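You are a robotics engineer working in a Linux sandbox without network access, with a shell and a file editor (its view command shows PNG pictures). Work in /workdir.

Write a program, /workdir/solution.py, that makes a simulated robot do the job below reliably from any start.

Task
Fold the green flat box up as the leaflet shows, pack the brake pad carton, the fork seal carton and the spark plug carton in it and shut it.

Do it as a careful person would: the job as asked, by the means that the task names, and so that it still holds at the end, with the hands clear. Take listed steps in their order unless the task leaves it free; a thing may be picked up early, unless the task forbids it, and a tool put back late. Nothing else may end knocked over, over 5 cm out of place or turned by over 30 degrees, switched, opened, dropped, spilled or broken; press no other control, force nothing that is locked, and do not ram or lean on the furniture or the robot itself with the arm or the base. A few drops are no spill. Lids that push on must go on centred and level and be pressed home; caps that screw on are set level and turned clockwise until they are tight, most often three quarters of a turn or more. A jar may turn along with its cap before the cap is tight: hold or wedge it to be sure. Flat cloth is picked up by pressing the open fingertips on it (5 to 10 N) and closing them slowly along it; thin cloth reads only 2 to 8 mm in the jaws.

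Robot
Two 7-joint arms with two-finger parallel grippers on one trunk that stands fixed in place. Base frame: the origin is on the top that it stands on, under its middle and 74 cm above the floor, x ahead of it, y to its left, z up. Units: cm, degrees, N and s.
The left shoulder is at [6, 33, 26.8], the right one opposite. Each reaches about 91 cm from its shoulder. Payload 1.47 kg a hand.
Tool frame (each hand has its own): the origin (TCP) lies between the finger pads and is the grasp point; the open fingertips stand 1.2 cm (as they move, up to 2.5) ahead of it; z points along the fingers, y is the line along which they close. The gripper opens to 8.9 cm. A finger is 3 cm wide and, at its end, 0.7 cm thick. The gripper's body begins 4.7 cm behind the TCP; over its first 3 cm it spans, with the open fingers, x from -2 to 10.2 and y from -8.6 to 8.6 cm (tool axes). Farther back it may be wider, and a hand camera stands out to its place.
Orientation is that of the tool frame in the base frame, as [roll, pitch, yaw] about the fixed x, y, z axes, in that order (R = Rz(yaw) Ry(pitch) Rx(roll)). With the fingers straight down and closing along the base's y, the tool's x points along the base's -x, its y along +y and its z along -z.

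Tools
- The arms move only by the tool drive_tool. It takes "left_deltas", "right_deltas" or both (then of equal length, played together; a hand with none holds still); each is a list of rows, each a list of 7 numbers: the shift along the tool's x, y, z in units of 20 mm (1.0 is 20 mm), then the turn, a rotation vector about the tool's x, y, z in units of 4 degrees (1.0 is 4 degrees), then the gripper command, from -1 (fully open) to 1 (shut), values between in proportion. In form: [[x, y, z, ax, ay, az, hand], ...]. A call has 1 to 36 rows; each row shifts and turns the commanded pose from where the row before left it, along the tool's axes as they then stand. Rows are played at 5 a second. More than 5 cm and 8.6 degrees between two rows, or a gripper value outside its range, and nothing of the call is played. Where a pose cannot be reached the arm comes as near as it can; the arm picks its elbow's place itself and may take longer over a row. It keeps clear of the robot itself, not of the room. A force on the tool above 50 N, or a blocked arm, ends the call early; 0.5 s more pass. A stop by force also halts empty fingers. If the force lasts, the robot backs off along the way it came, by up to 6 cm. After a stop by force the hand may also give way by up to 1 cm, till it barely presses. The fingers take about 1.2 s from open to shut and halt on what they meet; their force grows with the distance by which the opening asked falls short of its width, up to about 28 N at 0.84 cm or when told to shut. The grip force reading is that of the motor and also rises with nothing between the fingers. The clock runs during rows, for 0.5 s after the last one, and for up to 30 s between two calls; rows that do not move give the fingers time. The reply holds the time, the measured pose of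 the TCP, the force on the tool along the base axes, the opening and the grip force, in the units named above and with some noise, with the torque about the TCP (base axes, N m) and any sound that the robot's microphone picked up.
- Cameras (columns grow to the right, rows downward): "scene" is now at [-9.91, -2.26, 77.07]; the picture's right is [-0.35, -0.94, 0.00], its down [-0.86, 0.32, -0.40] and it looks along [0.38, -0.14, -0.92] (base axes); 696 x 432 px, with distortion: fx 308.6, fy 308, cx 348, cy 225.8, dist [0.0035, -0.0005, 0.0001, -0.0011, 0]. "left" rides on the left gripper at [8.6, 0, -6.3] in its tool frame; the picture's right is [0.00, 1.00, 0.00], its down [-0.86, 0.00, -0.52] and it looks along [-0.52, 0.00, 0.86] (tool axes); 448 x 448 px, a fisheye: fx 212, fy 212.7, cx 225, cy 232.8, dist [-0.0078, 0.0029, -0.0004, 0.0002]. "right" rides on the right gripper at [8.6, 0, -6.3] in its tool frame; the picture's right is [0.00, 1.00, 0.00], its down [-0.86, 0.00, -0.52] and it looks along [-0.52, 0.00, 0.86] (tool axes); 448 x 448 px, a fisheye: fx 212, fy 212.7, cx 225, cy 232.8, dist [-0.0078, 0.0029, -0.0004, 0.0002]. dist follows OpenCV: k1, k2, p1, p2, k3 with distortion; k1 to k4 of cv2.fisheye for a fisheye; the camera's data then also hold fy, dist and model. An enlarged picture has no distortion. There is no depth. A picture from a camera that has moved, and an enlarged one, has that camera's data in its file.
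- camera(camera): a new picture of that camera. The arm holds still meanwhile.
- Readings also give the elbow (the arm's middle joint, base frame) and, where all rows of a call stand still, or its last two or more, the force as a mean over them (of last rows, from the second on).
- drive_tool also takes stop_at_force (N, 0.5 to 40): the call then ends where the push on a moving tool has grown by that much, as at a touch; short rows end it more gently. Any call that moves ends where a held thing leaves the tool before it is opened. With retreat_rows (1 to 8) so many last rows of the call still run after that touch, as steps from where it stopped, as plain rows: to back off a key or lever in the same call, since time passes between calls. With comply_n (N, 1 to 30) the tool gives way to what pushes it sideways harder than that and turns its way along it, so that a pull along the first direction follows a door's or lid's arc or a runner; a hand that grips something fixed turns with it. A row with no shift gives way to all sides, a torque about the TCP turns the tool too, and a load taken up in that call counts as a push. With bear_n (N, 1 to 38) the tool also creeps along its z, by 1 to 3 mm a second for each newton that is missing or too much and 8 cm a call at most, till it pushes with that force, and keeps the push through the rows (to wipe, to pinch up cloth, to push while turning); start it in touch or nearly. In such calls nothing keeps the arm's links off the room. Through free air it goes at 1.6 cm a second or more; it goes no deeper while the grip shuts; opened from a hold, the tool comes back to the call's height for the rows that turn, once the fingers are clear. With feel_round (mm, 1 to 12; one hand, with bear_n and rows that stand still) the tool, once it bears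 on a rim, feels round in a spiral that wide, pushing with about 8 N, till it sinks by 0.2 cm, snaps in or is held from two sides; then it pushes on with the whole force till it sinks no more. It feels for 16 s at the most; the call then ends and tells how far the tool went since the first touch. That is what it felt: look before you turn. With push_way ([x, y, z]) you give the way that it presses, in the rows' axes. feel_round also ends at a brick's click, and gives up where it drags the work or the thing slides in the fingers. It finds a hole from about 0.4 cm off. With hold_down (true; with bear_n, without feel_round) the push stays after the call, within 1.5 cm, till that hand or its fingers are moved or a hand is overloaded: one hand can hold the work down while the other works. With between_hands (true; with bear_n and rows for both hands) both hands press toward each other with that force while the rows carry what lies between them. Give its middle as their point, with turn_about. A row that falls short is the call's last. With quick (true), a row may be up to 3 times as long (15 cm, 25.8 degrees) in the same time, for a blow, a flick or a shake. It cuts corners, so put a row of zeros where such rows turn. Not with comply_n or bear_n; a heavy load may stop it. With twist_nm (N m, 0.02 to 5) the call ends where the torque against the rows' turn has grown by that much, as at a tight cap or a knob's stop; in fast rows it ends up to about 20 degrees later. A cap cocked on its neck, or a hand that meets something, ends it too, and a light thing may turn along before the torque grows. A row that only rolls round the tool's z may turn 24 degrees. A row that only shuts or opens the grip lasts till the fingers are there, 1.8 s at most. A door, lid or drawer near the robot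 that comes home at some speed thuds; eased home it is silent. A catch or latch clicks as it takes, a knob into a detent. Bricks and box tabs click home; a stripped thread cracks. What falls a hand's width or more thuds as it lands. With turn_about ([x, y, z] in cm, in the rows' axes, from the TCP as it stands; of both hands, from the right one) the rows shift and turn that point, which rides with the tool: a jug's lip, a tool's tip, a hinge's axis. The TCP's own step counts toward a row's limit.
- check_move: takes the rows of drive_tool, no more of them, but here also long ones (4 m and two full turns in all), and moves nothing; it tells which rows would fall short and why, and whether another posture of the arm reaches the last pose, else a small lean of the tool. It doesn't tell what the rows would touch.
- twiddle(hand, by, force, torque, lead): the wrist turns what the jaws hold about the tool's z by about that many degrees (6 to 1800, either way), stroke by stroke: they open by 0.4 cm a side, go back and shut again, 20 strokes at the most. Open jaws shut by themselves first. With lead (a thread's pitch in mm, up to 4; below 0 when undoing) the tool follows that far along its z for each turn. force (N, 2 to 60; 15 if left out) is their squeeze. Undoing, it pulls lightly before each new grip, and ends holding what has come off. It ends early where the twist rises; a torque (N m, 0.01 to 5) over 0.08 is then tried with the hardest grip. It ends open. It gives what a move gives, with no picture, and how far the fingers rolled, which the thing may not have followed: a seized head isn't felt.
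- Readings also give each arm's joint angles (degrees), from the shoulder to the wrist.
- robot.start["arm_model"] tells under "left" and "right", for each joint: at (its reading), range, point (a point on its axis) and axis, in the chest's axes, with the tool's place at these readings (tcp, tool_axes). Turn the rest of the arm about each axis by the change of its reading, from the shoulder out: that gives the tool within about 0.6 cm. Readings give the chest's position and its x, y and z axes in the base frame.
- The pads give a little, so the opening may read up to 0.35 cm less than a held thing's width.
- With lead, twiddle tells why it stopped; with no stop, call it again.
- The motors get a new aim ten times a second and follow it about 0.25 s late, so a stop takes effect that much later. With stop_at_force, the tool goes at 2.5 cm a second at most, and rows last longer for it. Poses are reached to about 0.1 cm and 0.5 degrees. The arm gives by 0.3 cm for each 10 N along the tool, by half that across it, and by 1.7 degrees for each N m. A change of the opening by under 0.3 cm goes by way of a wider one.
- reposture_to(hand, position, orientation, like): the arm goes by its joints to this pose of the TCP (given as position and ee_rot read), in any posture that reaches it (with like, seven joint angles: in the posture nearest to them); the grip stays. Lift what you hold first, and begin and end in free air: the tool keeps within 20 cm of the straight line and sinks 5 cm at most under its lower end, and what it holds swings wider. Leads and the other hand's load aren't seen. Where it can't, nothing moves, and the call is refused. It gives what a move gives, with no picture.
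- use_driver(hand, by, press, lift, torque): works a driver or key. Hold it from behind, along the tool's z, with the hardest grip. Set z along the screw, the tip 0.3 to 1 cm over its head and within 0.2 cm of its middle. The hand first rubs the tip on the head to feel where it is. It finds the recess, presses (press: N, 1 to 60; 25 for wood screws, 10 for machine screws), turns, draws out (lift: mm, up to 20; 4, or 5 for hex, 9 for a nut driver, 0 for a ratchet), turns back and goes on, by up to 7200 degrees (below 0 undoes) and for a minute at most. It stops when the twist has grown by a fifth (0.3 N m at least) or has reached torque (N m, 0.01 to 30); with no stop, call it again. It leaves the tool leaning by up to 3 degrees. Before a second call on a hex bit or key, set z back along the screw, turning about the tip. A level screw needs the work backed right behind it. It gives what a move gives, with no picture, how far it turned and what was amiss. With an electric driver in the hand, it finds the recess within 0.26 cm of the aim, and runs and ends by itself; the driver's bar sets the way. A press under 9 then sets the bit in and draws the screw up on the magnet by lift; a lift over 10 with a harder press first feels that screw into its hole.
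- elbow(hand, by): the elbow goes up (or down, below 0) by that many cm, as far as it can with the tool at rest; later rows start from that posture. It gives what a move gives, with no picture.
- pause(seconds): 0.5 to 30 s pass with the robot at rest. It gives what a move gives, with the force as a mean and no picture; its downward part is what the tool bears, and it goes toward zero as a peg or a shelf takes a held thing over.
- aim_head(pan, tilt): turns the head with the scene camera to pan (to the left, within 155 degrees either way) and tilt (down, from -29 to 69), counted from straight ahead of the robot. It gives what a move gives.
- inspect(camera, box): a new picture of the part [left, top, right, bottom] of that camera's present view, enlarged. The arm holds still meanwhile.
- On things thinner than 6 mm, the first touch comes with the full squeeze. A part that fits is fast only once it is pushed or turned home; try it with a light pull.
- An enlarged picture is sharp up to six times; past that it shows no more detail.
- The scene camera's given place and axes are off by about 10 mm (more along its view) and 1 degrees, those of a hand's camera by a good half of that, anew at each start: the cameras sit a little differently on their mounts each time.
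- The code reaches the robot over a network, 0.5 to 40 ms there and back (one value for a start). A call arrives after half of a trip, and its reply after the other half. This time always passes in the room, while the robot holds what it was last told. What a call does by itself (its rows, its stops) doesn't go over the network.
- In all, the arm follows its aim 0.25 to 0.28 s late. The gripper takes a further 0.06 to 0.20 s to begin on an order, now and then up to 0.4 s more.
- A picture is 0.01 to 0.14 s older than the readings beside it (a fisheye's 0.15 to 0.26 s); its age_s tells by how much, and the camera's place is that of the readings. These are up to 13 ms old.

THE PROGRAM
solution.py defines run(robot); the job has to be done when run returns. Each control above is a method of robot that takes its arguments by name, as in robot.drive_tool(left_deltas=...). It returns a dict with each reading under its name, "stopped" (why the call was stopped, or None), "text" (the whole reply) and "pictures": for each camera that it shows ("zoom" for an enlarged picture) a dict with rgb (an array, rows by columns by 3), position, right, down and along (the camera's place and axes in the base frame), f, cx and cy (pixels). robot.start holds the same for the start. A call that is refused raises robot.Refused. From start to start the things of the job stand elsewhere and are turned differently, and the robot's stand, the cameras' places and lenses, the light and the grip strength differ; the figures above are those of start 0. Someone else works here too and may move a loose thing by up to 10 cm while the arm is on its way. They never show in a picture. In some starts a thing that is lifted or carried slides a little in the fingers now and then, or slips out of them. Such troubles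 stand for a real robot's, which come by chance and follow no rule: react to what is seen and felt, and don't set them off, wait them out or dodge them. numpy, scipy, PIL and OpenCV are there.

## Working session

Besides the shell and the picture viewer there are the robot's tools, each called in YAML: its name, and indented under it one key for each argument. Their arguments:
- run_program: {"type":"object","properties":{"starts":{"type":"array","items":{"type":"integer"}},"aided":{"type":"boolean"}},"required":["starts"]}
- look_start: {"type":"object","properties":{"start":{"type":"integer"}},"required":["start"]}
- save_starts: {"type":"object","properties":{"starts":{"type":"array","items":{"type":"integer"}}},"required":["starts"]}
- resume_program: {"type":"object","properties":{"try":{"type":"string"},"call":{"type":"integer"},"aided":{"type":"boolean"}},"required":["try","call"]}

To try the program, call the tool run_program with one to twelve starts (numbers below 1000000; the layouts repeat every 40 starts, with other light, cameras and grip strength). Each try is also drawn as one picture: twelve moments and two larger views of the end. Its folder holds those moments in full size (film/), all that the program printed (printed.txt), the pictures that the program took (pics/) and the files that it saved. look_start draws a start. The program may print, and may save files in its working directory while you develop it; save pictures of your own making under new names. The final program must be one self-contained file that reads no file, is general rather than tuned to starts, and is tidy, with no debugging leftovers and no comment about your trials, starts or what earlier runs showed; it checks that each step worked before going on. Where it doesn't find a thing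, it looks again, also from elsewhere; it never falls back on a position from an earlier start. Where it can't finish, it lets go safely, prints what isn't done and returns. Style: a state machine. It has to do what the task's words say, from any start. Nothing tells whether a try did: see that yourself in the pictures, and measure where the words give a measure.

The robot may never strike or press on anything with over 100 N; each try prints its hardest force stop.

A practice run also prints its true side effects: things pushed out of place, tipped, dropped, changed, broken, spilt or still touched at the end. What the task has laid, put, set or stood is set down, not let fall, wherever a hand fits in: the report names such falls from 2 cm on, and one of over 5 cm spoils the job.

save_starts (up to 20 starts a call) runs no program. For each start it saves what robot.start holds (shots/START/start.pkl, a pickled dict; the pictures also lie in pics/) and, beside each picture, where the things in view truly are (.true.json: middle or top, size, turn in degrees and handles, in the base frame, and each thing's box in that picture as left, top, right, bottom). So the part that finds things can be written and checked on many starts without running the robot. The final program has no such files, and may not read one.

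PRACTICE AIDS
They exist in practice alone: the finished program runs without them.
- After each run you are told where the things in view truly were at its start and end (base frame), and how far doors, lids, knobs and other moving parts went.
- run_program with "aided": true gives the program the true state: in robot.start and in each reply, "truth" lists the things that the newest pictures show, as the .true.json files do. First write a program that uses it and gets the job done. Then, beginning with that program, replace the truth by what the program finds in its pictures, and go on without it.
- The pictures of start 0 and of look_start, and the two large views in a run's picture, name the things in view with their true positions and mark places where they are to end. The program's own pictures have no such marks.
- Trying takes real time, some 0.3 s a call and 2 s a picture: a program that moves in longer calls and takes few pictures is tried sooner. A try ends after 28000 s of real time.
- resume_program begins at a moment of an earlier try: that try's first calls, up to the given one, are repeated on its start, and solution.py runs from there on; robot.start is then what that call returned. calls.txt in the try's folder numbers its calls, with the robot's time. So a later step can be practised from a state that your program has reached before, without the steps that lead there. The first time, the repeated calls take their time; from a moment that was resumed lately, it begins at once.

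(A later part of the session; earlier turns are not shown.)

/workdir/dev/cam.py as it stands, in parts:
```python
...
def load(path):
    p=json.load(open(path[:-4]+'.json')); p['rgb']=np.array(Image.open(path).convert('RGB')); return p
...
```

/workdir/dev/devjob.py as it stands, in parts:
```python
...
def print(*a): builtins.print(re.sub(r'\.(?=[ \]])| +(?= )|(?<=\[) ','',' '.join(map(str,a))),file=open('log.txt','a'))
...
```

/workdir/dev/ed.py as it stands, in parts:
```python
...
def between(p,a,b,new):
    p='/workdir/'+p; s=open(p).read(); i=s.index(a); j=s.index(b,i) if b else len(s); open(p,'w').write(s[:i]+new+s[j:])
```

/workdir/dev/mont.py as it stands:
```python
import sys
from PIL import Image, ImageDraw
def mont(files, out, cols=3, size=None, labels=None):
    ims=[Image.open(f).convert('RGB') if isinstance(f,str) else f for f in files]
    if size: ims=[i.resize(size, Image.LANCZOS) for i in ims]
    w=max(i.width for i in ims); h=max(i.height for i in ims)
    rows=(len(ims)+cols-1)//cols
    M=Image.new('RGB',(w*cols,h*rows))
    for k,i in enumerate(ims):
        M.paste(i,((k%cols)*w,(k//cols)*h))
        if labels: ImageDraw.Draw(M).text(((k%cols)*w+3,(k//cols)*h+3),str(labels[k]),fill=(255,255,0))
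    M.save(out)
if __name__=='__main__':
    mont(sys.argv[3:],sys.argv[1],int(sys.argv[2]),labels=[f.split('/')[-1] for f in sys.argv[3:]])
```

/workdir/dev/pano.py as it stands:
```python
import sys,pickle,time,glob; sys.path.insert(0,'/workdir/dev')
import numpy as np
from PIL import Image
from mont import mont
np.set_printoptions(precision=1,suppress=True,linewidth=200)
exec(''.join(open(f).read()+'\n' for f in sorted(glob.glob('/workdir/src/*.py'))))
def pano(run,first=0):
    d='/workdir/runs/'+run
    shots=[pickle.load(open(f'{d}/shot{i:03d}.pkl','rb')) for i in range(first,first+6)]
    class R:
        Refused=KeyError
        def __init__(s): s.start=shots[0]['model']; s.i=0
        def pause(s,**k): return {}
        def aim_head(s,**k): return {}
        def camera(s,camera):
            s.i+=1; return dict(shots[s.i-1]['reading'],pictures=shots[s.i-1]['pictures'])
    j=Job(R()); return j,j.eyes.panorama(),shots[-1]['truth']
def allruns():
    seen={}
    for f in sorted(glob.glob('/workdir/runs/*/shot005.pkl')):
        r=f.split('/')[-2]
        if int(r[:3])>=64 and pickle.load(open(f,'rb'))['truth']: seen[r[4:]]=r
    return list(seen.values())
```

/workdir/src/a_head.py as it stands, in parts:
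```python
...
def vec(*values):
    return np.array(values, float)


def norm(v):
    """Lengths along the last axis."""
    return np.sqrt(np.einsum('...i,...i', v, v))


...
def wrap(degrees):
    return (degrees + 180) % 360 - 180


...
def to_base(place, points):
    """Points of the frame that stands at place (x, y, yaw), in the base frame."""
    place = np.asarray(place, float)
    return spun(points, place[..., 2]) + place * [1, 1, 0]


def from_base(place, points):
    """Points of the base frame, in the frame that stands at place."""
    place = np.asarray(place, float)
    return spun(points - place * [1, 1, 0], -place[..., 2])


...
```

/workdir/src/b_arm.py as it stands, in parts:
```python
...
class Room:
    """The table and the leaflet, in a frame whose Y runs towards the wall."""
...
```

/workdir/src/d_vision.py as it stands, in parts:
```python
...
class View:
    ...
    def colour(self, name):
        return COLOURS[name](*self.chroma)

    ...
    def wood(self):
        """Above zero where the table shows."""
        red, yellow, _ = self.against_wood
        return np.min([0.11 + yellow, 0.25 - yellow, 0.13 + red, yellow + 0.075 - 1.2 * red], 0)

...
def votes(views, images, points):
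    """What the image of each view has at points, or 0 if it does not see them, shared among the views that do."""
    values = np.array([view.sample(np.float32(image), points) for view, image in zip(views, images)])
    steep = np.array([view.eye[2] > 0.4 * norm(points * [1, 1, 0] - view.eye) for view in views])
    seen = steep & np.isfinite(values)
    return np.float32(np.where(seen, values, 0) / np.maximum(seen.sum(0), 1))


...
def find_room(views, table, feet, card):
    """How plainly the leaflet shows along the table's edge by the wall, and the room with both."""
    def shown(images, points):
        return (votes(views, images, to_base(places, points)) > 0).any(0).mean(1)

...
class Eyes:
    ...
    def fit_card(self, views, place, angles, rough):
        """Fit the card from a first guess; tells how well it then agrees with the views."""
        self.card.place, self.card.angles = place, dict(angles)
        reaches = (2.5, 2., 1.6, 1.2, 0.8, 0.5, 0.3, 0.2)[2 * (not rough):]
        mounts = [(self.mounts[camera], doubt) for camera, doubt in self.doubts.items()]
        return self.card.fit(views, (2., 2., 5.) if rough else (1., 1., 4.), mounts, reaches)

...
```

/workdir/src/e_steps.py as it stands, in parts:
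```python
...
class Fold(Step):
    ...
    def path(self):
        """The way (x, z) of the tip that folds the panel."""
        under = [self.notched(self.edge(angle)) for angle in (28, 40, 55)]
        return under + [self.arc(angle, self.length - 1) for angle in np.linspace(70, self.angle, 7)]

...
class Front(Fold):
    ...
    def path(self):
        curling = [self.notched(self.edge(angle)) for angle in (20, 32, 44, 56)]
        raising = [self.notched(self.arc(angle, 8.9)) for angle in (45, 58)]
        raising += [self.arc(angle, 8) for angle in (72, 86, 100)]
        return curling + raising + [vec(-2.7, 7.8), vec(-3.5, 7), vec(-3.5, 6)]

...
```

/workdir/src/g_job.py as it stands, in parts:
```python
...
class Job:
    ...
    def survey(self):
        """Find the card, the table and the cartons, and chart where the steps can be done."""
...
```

run_program:
  starts: [69,0,73]
  aided: true

```text
start 69: the program ran to its end; ended at 35 s after 28 calls; force stops 0; side effects: none; picture: runs/077_start69/film.png
truly, at the start (base frame, cm): green flat box middle [50.4, -57.2, 0.2], turned -50.0 degrees; brake pad carton middle [41.1, -32.9, 1.1], turned -44.0 degrees; green flat box inside top [50.5, -57.1, 0.3], turned -50.0 degrees; fork seal carton middle [34.2, -43.1, 1.0], turned 9.0 degrees; spark plug carton middle [52.3, -22.5, 1.2], turned -97.0 degrees; green flat box left side middle [42.6, -48.0, 0.2], turned to 0.0 degrees (shut 90.0, open 0.0); green flat box left front ear middle [34.4, -55.0, 0.2], turned to -0.0 degrees (shut 90.0, open 0.0); green flat box left back ear middle [50.6, -41.2, 0.2], turned to 0.0 degrees (shut 90.0, open 0.0); green flat box front wall middle [42.3, -64.1, 0.2], turned to -0.0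 degrees (shut 90.0, open 0.0); green flat box back wall middle [58.4, -50.4, 0.2], turned to -0.0 degrees (shut 90.0, open 0.0); green flat box wall top middle [40.2, -65.8, 0.2], turned to -0.0 degrees (shut 90.0, open 0.0); green flat box inner wall middle [38.2, -67.6, 0.2], turned to 0.0 degrees (shut 90.0, open 0.0); green flat box left lid wing middle [59.2, -35.3, 0.2], turned to 0.0 degrees (shut 90.0, open 0.0); green flat box right side middle [58.2, -66.4, 0.2], turned to 0.0 degrees (shut 90.0, open 0.0); green flat box lid middle [66.1, -43.9, 0.2], turned to 0.0 degrees (shut 90.0, open 0.0); green flat box right front ear middle [50.0, -73.4, 0.2], turned to -0.0 degrees (shut 90.0, open 0.0)
truly, at the end (base frame, cm): green flat box middle [50.4, -57.2, 0.2], turned -50.0 degrees; brake pad carton middle [41.1, -32.9, 1.1], turned -44.0 degrees; green flat box inside top [50.5, -57.1, 0.3], turned -50.0 degrees; fork seal carton middle [34.2, -43.1, 1.0], turned 9.0 degrees; spark plug carton middle [52.3, -22.5, 1.2], turned -97.0 degrees
truly, parts that move: green flat box left side turns from 90 (shut) to 0 (open) degrees: 0 at the start, 0 to 0 on the way, 0 at the end; green flat box left front ear turns from 90 (shut) to 0 (open) degrees: -0 at the start, -0 to -0 on the way, -0 at the end; green flat box left back ear turns from 90 (shut) to 0 (open) degrees: 0 at the start, 0 to 0 on the way, 0 at the end; green flat box front wall turns from 90 (shut) to 0 (open) degrees: -0 at the start, -0 to -0 on the way, -0 at the end; green flat box back wall turns from 90 (shut) to 0 (open) degrees: -0 at the start, -0 to -0 on the way, -0 at the end; green flat box wall top turns from 90 (shut) to 0 (open) degrees: -0 at the start, -0 to -0 on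 the way, -0 at the end; green flat box inner wall turns from 90 (shut) to 0 (open) degrees: 0 at the start, 0 to 0 on the way, 0 at the end; green flat box left lid wing turns from 90 (shut) to 0 (open) degrees: 0 at the start, 0 to 0 on the way, 0 at the end

start 0: the program ran to its end; ended at 11 s after 13 calls; force stops 0; side effects: none; picture: runs/077_start0/film.png
truly, at the start (base frame, cm): green flat box middle [25.7, -28.0, 0.2], turned -58.0 degrees; brake pad carton middle [20.3, -5.2, 1.1], turned -177.0 degrees; green flat box inside top [25.8, -27.9, 0.3], turned -58.0 degrees; fork seal carton middle [21.6, 7.3, 1.0], turned 25.0 degrees; spark plug carton middle [7.7, -10.0, 1.2], turned -66.0 degrees; box leaflet middle [56.0, 2.9, 13.3], turned -45.0 degrees; green flat box left lid wing middle [37.5, -7.4, 0.2], turned to 0.0 degrees (shut 90.0, open 0.0); green flat box lid middle [43.1, -17.0, 0.2], turned to 0.0 degrees (shut 90.0, open 0.0); green flat box left back ear middle [28.1, -12.2, 0.2], turned to 0.0 degrees (shut 90.0, open 0.0); green flat box lid flap middle [51.2, -11.8, 0.2], turned to 0.0 degrees (shut 90.0, open 0.0); green flat box back wall middle [34.6, -22.3, 0.2], turned to -0.0 degrees (shut 90.0, open 0.0); green flat box right side middle [32.1, -38.2, 0.2], turned to 0.0 degrees (shut 90.0, open 0.0); green flat box right back ear middle [41.0, -32.5, 0.2], turned to 0.0 degrees (shut 90.0, open 0.0); green flat box right lid wing middle [49.3, -26.1, 0.2], turned to 0.0 degrees (shut 90.0, open 0.0); green flat box left side middle [19.2, -17.8, 0.2], turned to 0.0 degrees (shut 90.0, open 0.0); green flat box right front ear middle [23.0, -43.9, 0.2], turned to -0.0 degrees (shut 90.0,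 open 0.0)
truly, at the end (base frame, cm): green flat box middle [25.7, -28.0, 0.2], turned -58.0 degrees; brake pad carton middle [20.3, -5.2, 1.1], turned -177.0 degrees; green flat box inside top [25.8, -27.9, 0.3], turned -58.0 degrees; fork seal carton middle [21.6, 7.3, 1.0], turned 25.0 degrees; spark plug carton middle [7.7, -10.0, 1.2], turned -66.0 degrees; box leaflet middle [56.0, 2.9, 13.3], turned -45.0 degrees; green flat box left lid wing middle [37.5, -7.4, 0.2], turned to 0.0 degrees (shut 90.0, open 0.0); green flat box lid middle [43.1, -17.0, 0.2], turned to 0.0 degrees (shut 90.0, open 0.0); green flat box left back ear middle [28.1, -12.2, 0.2], turned to 0.0 degrees (shut 90.0, open 0.0); green flat box lid flap middle [51.2, -11.8, 0.2], turned to 0.0 degrees (shut 90.0, open 0.0); green flat box back wall middle [34.6, -22.3, 0.2], turned to -0.0 degrees (shut 90.0, open 0.0); green flat box right side middle [32.1, -38.2, 0.2], turned to 0.0 degrees (shut 90.0, open 0.0); green flat box right back ear middle [41.0, -32.5, 0.2], turned to 0.0 degrees (shut 90.0, open 0.0); green flat box right lid wing middle [49.3, -26.1, 0.2], turned to 0.0 degrees (shut 90.0, open 0.0); green flat box left side middle [19.2, -17.8, 0.2], turned to 0.0 degrees (shut 90.0, open 0.0); green flat box right front ear middle [23.0, -43.9, 0.2], turned to -0.0 degrees (shut 90.0, open 0.0)
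truly, parts that move: green flat box left lid wing turns from 90 (shut) to 0 (open) degrees: 0 at the start, 0 to 0 on the way, 0 at the end; green flat box lid turns from 90 (shut) to 0 (open) degrees: 0 at the start, 0 to 0 on the way, 0 at the end; green flat box left back ear turns from 90 (shut) to 0 (open) degrees: 0 at the start, 0 to 0 on the way, 0 at the end; green flat box lid flap turns from 90 (shut) to 0 (open) degrees: 0 at the start, 0 to 0 on the way, 0 at the end; green flat box back wall turns from 90 (shut) to 0 (open) degrees: -0 at the start, -0 to -0 on the way, -0 at the end; green flat box right side turns from 90 (shut) to 0 (open) degrees: 0 at the start, 0 to 0 on the way, 0 at the end; green flat box right back ear turns from 90 (shut) to 0 (open) degrees: 0 at the start, 0 to 0 on the way, 0 at the end; green flat box right lid wing turns from 90 (shut) to 0 (open) degrees: 0 at the start, 0 to 0 on the way, 0 at the end

start 73: the program ran to its end; ended at 11 s after 13 calls; force stops 0; side effects: none; picture: runs/077_start73/film.png
truly, at the start (base frame, cm): green flat box middle [48.3, -64.9, 0.2], turned -75.0 degrees; brake pad carton middle [49.5, -15.5, 1.1], turned -108.0 degrees; green flat box inside top [48.5, -64.8, 0.3], turned -75.0 degrees; fork seal carton middle [36.7, -31.5, 1.0], turned 80.0 degrees; spark plug carton middle [36.5, -46.3, 1.2], turned 159.0 degrees; green flat box left front ear middle [34.7, -56.1, 0.2], turned to -0.0 degrees (shut 90.0, open 0.0); green flat box left side middle [45.1, -53.3, 0.2], turned to 0.0 degrees (shut 90.0, open 0.0); green flat box front wall middle [38.1, -67.7, 0.2], turned to -0.0 degrees (shut 90.0, open 0.0); green flat box wall top middle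 [35.5, -68.4, 0.2], turned to -0.0 degrees (shut 90.0, open 0.0); green flat box inner wall middle [32.9, -69.2, 0.2], turned to -0.0 degrees (shut 90.0, open 0.0); green flat box left back ear middle [55.2, -50.5, 0.2], turned to 0.0 degrees (shut 90.0, open 0.0); green flat box back wall middle [58.5, -62.1, 0.2], turned to -0.0 degrees (shut 90.0, open 0.0); green flat box right front ear middle [41.2, -79.4, 0.2], turned to -0.0 degrees (shut 90.0, open 0.0); green flat box right side middle [51.5, -76.5, 0.2], turned to 0.0 degrees (shut 90.0, open 0.0); green flat box left lid wing middle [65.5, -48.6, 0.2], turned to 0.0 degrees (shut 90.0, open 0.0); green flat box lid middle [68.2, -59.4, 0.2], turned to 0.0 degrees (shut 90.0, open 0.0)
truly, at the end (base frame, cm): green flat box middle [48.3, -64.9, 0.2], turned -75.0 degrees; brake pad carton middle [49.5, -15.5, 1.1], turned -108.0 degrees; green flat box inside top [48.5, -64.8, 0.3], turned -75.0 degrees; fork seal carton middle [36.7, -31.5, 1.0], turned 80.0 degrees; spark plug carton middle [36.5, -46.3, 1.2], turned 159.0 degrees; green flat box left front ear middle [34.7, -56.1, 0.2], turned to -0.0 degrees (shut 90.0, open 0.0); green flat box left side middle [45.1, -53.3, 0.2], turned to 0.0 degrees (shut 90.0, open 0.0); green flat box front wall middle [38.1, -67.7, 0.2], turned to -0.0 degrees (shut 90.0, open 0.0); green flat box wall top middle [35.5, -68.4, 0.2], turned to -0.0 degrees (shut 90.0, open 0.0); green flat box inner wall middle [32.9, -69.2, 0.2], turned to -0.0 degrees (shut 90.0, open 0.0); green flat box left back ear middle [55.2, -50.5, 0.2], turned to 0.0 degrees (shut 90.0, open 0.0); green flat box back wall middle [58.5, -62.1, 0.2], turned to -0.0 degrees (shut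 90.0, open 0.0); green flat box right front ear middle [41.2, -79.4, 0.2], turned to -0.0 degrees (shut 90.0, open 0.0); green flat box right side middle [51.5, -76.5, 0.2], turned to 0.0 degrees (shut 90.0, open 0.0); green flat box left lid wing middle [65.5, -48.6, 0.2], turned to 0.0 degrees (shut 90.0, open 0.0); green flat box lid middle [68.2, -59.4, 0.2], turned to 0.0 degrees (shut 90.0, open 0.0)
truly, parts that move: green flat box left front ear turns from 90 (shut) to 0 (open) degrees: -0 at the start, -0 to -0 on the way, -0 at the end; green flat box left side turns from 90 (shut) to 0 (open) degrees: 0 at the start, 0 to 0 on the way, 0 at the end; green flat box front wall turns from 90 (shut) to 0 (open) degrees: -0 at the start, -0 to -0 on the way, -0 at the end; green flat box wall top turns from 90 (shut) to 0 (open) degrees: -0 at the start, -0 to -0 on the way, -0 at the end; green flat box inner wall turns from 90 (shut) to 0 (open) degrees: -0 at the start, -0 to -0 on the way, -0 at the end; green flat box left back ear turns from 90 (shut) to 0 (open) degrees: 0 at the start, 0 to 0 on the way, 0 at the end; green flat box back wall turns from 90 (shut) to 0 (open) degrees: -0 at the start, -0 to -0 on the way, -0 at the end; green flat box right front ear turns from 90 (shut) to 0 (open) degrees: -0 at the start, -0 to -0 on the way, -0 at the end
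```

```bash
cd /workdir && cat runs/077_*/log.txt | cut -c1-140
```

```text
 fit#6 n6 q0.00 err[25.7 -28 ] 58.0
 fit#6 n6 q0.00 [ 8.8 -14.4 43.3] err[ 3 -21.5] 101.3
 fit#6 n6 q0.97 [25.7 -28 -57.6] err[0 -0] 0.4
ROOM 1.59 [55.9 2.8 315 ] ([56.0, 2.9, 13.3], -45.0)
 carton blue r55 q0.91 [21.7 7.4 27 ] ('err', array([0.1, 0.1]), 1.0, 0)
 carton yellow r55 q0.82 [ 7.8 -10 111 ] ('err', array([0.1, 0 ]), 1.2, 0)
 carton red r55 q0.89 [20.3 -5.2 4 ] ('err', array([0., -0]), 1.1, 0)
room 315.0 [-95.5 -27.5] [62.5 52.5] [55.9 2.8 315 ] real 27s
 fit#6 n6 q0.00 err[50.4 -57.2] 50.0
 fit#6 n6 q0.00 [-3.5 10.5 -22 ] err[75.3 -42.6] 28.0
 fit#6 n6 q0.97 [50.3 -57.4 -49.7] err[-0.1 0.2] 0.3
ROOM 0.95 [72.8 -18.4 309 ] None
 carton blue r55 q0.95 [34.1 -43.1 9 ] ('err', array([-0.1, -0 ]), 1.0, 0)
 carton yellow r55 q0.82 [52.4 -22.6 83 ] ('err', array([0.1, -0.1]), 1.2, 0)
 carton red r55 q0.75 [41.1 -33 137 ] ('err', array([-0 , -0.1]), 1.1, 0)
 fit#12 n6 q0.97 err[-0.3 0 ] 0.3
ROOM 0.85 [75 -14.8 321 ] None
room 315.0 [-60.5 -27.5] [98.5 52.5] [75 -14.8 321 ] real 53s
 fit#6 n6 q0.00 err[48.3 -64.9] 75.0
 fit#6 n6 q0.00 [-18 0 48] err[-3.9 -92.7] 123.0
 fit#6 n6 q0.96 [47.4 -64.7 -74.5] err[0.4 0.8] 0.5
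ROOM 1.43 [84.1 -25.5 315 ] None
 carton blue r55 q0.94 [36.2 -31.6 83 ] ('err', array([-0.5, -0.1]), 1.0, 0)
 carton yellow r55 q0.89 [36.1 -46.2 158 ] ('err', array([-0.4, 0.1]), 1.2, 0)
 carton red r55 q0.91 [49.1 -15.6 72 ] ('err', array([-0.4, -0.1]), 1.1, 0)
room 315.0 [-55.5 -27.5] [102.5 51.5] [84.1 -25.5 315 ] real 27s
```

```bash
cd /workdir && export OMP_NUM_THREADS=1 OPENBLAS_NUM_THREADS=1 && cat > /tmp/leaf6.py <<'E'
exec(open('/workdir/dev/pano.py').read())
ims=[]; run='077_start69'
for first,k in ((0,0),(6,5)):
    j,v,T=pano(run,first)
    d=pickle.load(open(f'/workdir/runs/{run}/shot{first+k:03d}.pkl','rb')); im=d['pictures']['scene']['rgb'][...,::-1].copy(); w=im.copy()
    w[v[k].wood()>0]=(0,0,255); w[v[k].colour('green')>0]=(0,255,0)
    ims.append(np.hstack([im,w]))
cv2.imwrite('/tmp/sheet.png',np.vstack(ims))
E
python /tmp/leaf6.py
```

```text
(no output)
```

View /tmp/sheet.png

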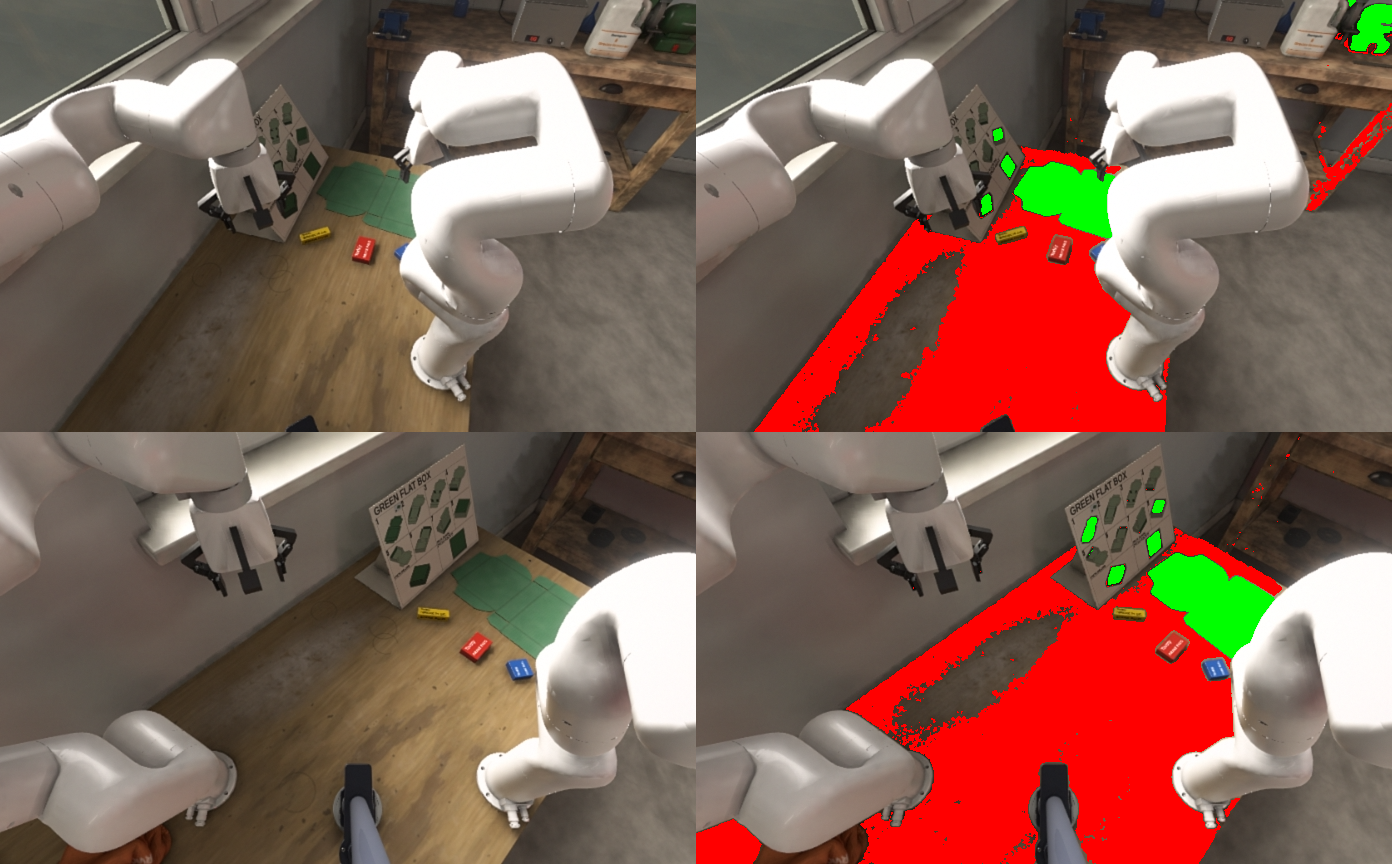

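```bash
cd /workdir && export OMP_NUM_THREADS=1 OPENBLAS_NUM_THREADS=1 && python - <<'E'
import sys; sys.path.insert(0,'dev'); from ed import *
between('src/d_vision.py',"        scores = 5 * np.minimum(shown(greens, face)","        yaw, low, high = yaw + 180",'''        edges = shown(list(map(np.maximum, woods, greens)), around) - 1.5 * shown(woods, under)
        edges -= np.abs(places[:, 0, 2] - yaw) / 300
        scores = edges + 5 * np.minimum(shown(greens, face), 0.15)
        if scores.max() > best[0]:
            doubts = (votes(views, woods, to_base(places, ends)).sum(0) < 0).mean(1) + shown(woods, ends * [0.87, 1, 1])
            doubts[norm(places[:, 0, :2] - places[scores.argmax(), 0, :2]) > 15] = np.inf
            best = scores.max(), Room(yaw, low, high, places[(edges - 0.8 * doubts).argmax(), 0], feet)
''')
E
cat > /tmp/leaf7.py <<'E'
exec(open('/workdir/dev/pano.py').read())
import os
for run in allruns()[int(sys.argv[1])::2]:
    if not os.path.exists(f'/workdir/runs/{run}/survey.pkl'): continue
    S=pickle.load(open(f'/workdir/runs/{run}/survey.pkl','rb')); j,v,T=pano(run)
    for f in sorted(glob.glob(f'/workdir/runs/*{run[3:]}/shot0[0-3][05].pkl')):
        T=pickle.load(open(f,'rb'))['truth']
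        if 'box leaflet' in T: break
    else: continue
    t=vec(*T['box leaflet']['centre'][:2],T['box leaflet']['yaw']); j.card.place=S['place']
    e=lambda p:np.r_[from_base(t,p*[1,1,0])[:2],wrap(p[2]-t[2])]
    def f(v): q,r=find_room(v,S['room'][:3],[],j.card); return '%.2f %4.1f %4.1f %2.0f | '%(q,*e(r.leaflet))
    out=f'{run[9:]:3s} raw '+f(v)
    j.eyes.fit_card(v,S['place'],j.card.angles,True); out+=f(v)
    if run=='077_start69':
        j2,v2,_=pano(run,6); j2.eyes.fit_card(v2,S['place'],j.card.angles,True); out+='second '+f(v2)+'both '+f(v+v2)+'scenes '+f([v[0],v[5],v2[5]])+f([v2[5]])
    print(out,flush=True)
E
(python /tmp/leaf7.py 0 & python /tmp/leaf7.py 1; wait) | sort -n
```

```text
0   raw 1.22  8.0  0.9  3 | 1.59 -0.0 -0.1  0 | 
2   raw 1.18  1.7 -0.4  5 | 1.33 -0.3 -0.3 -1 | 
3   raw 1.48  1.6  1.3 -1 | 1.51  0.7  0.2 -1 | 
8   raw 1.56  2.2  0.1 -0 | 1.43  0.2  1.1 -0 | 
9   raw 1.61  1.9 -1.6 -1 | 1.50 -0.2  0.3  2 | 
12  raw 1.45 -0.3  0.5 -1 | 1.44 -0.3 -0.5 -1 | 
15  raw 1.48  1.0 -0.2  0 | 1.40  1.0 -0.2  0 | 
16  raw 1.44 -1.1 -0.5  2 | 1.46 -0.1 -0.5  2 | 
23  raw 1.46  1.5  1.1 -2 | 1.49  0.5  0.2 -2 | 
25  raw 1.58  0.4 -0.4  0 | 1.54  0.4  0.6  0 | 
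27  raw 1.38 -2.1  1.4 -2 | 1.38 -2.1 -0.6  1 | 
33  raw 1.36 -0.3 -0.6  2 | 1.40 -0.3 -0.6  5 | 
41  raw 1.48  1.0  1.1  0 | 1.56  0.0  0.1  0 | 
44  raw 1.44  0.4  0.1 -0 | 1.40 -0.6  0.1  2 | 
45  raw 1.58 -0.2  0.8  0 | 1.43  0.8  0.8 -3 | 
46  raw 1.59  0.7  0.8 -2 | 1.52 -0.3 -0.2 -2 | 
49  raw 1.56 -0.2  0.3 -1 | 1.50 -0.2 -0.7 -1 | 
50  raw 1.51  1.0 -0.1 -3 | 1.44 -0.0  0.9  0 | 
51  raw 1.40  2.4  0.5 -2 | 1.61  0.4  0.6  1 | 
53  raw 1.45 -0.8  1.4 -0 | 1.49  0.1  0.4 -0 | 
54  raw 1.46  0.6  0.7  0 | 1.48  0.5 -0.3  0 | 
57  raw 1.29  0.8  2.6  0 | 1.57 -0.4 -0.4  0 | 
58  raw 1.41 -0.0  1.6  2 | 1.49 -0.1  0.6 -1 | 
59  raw 1.40  0.6  0.2  0 | 1.36  1.6  0.2  0 | 
60  raw 1.33  0.9 -0.2 -4 | 1.44 -0.1 -0.2 -1 | 
61  raw 1.40 -1.1  1.0  2 | 1.60 -0.1 -0.0 -0 | 
62  raw 1.20  0.3  0.3  2 | 1.50  0.3  0.3 -0 | 
63  raw 1.40  0.1 -0.4 -2 | 1.36 -0.9  0.6  2 | 
66  raw 1.40  1.3 -0.4 -1 | 1.35  0.3 -0.4 -1 | 
69  raw 0.96 -5.6  0.5 -8 | 0.95 -4.6 -0.6 -8 | second 0.95  0.5  3.2  1 | both 0.86 -5.5  2.4  4 | scenes 1.25  0.4 -0.8 -2 | 1.20  1.4 -1.8 -8 | 
70  raw 1.27  0.5  1.3 -2 | 1.56  0.5  0.3  1 | 
71  raw 1.47  2.0  2.1  1 | 1.45 -0.1  0.2 -2 | 
72  raw 1.46 -0.3  0.7  2 | 1.45 -0.3 -0.3 -0 | 
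73  raw 1.31  0.0 -0.2  0 | 1.43  0.0 -0.2  0 | 
74  raw 1.31  0.1  1.7  4 | 1.29  0.0 -0.3 -2 | 
75  raw 1.46 -0.8  1.1  3 | 1.51  0.3  0.1  0 | 
76  raw 1.30 -2.5  2.2  3 | 1.37  1.5  0.2  3 | 
77  raw 1.50  1.3  2.1  2 | 1.51  0.4  0.0 -2 | 
78  raw 1.15  0.2  0.1 -4 | 1.53  0.2  0.1 -0 | 
79  raw 1.44 -0.5  0.9 -2 | 1.45 -0.5 -0.1  1 | 
```

```bash
cd /workdir && ls && wc -l src/* && cat dev/mk.sh && grep -n "def survey" -A60 src/g_job.py
```

```text
__pycache__
dev
old
pics
runs
shots
solution.py
src
start0
view
   107 src/a_head.py
   132 src/b_arm.py
   238 src/c_body.py
   443 src/d_vision.py
   543 src/e_steps.py
   192 src/f_plan.py
   628 src/g_job.py
  2283 total
#!/bin/bash
# mk.sh NAME: development build; mk.sh final: the file alone, without the logging lines
cd /workdir; S="src/a_head.py src/b_arm.py src/c_body.py src/d_vision.py src/e_steps.py src/f_plan.py src/g_job.py"
if [ "$1" = final ]; then
  python - $S <<'P'
import sys,re
t='\n\n\n'.join(open(f).read().strip() for f in sys.argv[1:])+'\n'
open('solution.py','w').write(re.sub(r'(?m)^ *(job|self)\.(log|watch)\(.*\n','',t))
P
else cat $S dev/devjob.py dev/$1.py > solution.py; fi
python -m py_compile solution.py
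84:    def survey(self):
85-        """Find the card, the table and the cartons, and chart where the steps can be done."""
86-        body, found, table, seen, plain = self.body, False, None, [], 0.
87-        for again, views in enumerate(self.lookouts()):
88-            found = self.eyes.find_card(views, anywhere=True) or found
89-            table, seen = table or find_table(views), seen + views
90-            if again < 2:
91-                plain, body.room = find_room(seen, table, [arm.foot for arm in body.arms.values()], self.card)
92-            spotted = found and all([self.find(carton, views, again) for carton in self.cartons if carton.lost])
93-            if spotted and (plain > 1.3 or again):
94-                self.chart = Chart(body, self.place)
95-                return self.plan
96-        raise Trouble('the box, the leaflet and the three cartons are not all to be seen')
97-
98-    def plan(self):
99-        """Choose the next step and its place, and see what has to happen before it."""
100-        self.rounds += 1
101-        if len(self.done) == len(STEPS) or self.rounds > 100:
102-            return self.finish
103-        self.agenda = self.chart.plan(self.done, self.place)
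104-        step, way = self.agenda[0]
105-        if self.in_the_way():
106-            return self.clear_way
107-        if (len(way) == 1 or not step.needs_hold(self.card.angles)) and self.choose(step).room > -0.5:
108-            return self.calibrate if 'left' in self.eyes.doubts else self.fold if step.result else self.pack
109-        if len(way) == 1 and norm(way[0, :2] - self.place[:2]) < 1 and abs(wrap(way[0, 2] - self.place[2])) < 3:
110-            self.chart.shun(step, way[0])
111-            return self.plan
112-        return self.slide
113-
114-    def clear_way(self):
115-        """Set a carton aside that lies where the card is going to be."""
116-        self.let_go()
117-        self.park(self.in_the_way()[0])
118-        return self.plan
119-
120-    def slide(self):
121-        """Slide the card to where the next step is done: under shut fingers while flat, later by a side."""
122-        self.let_go()
123-        step, corners = self.agenda[0]
124-        body = self.body
125-        if not self.done:
126-            corners = np.c_[corners[:, :2], np.full(len(corners), self.place[2])]
127-        outline = outline_before(step)
128-        hand, grip, postures, count = self.best_grip(straightened(body.room, outline, [self.place, *corners]))
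129-        body.enter(hand, postures)
130-        if self.moved([hand]):
131-            return self.plan
132-        way = straightened(body.room, outline, [self.place, *corners])[:count]
133-        if not self.done:
134-            self.drag(hand, grip, way)
135-            return self.plan
136-        poses = [placed(place, grip) for place in way]
137-        body.move(hand, [(poses[0][0] + UP * 4, poses[0][1], 3.5)])
138-        body.move(hand, [(*poses[0][:2], 3.5)], 0.5, stop_at_force=8)
139-        body.move(hand, [poses[0]])
140-        body.move(hand, poses, 2)
141-        self.card.place = way[-1]
142-        self.let_go()
143-        self.moved([hand])
144-        return self.plan
```

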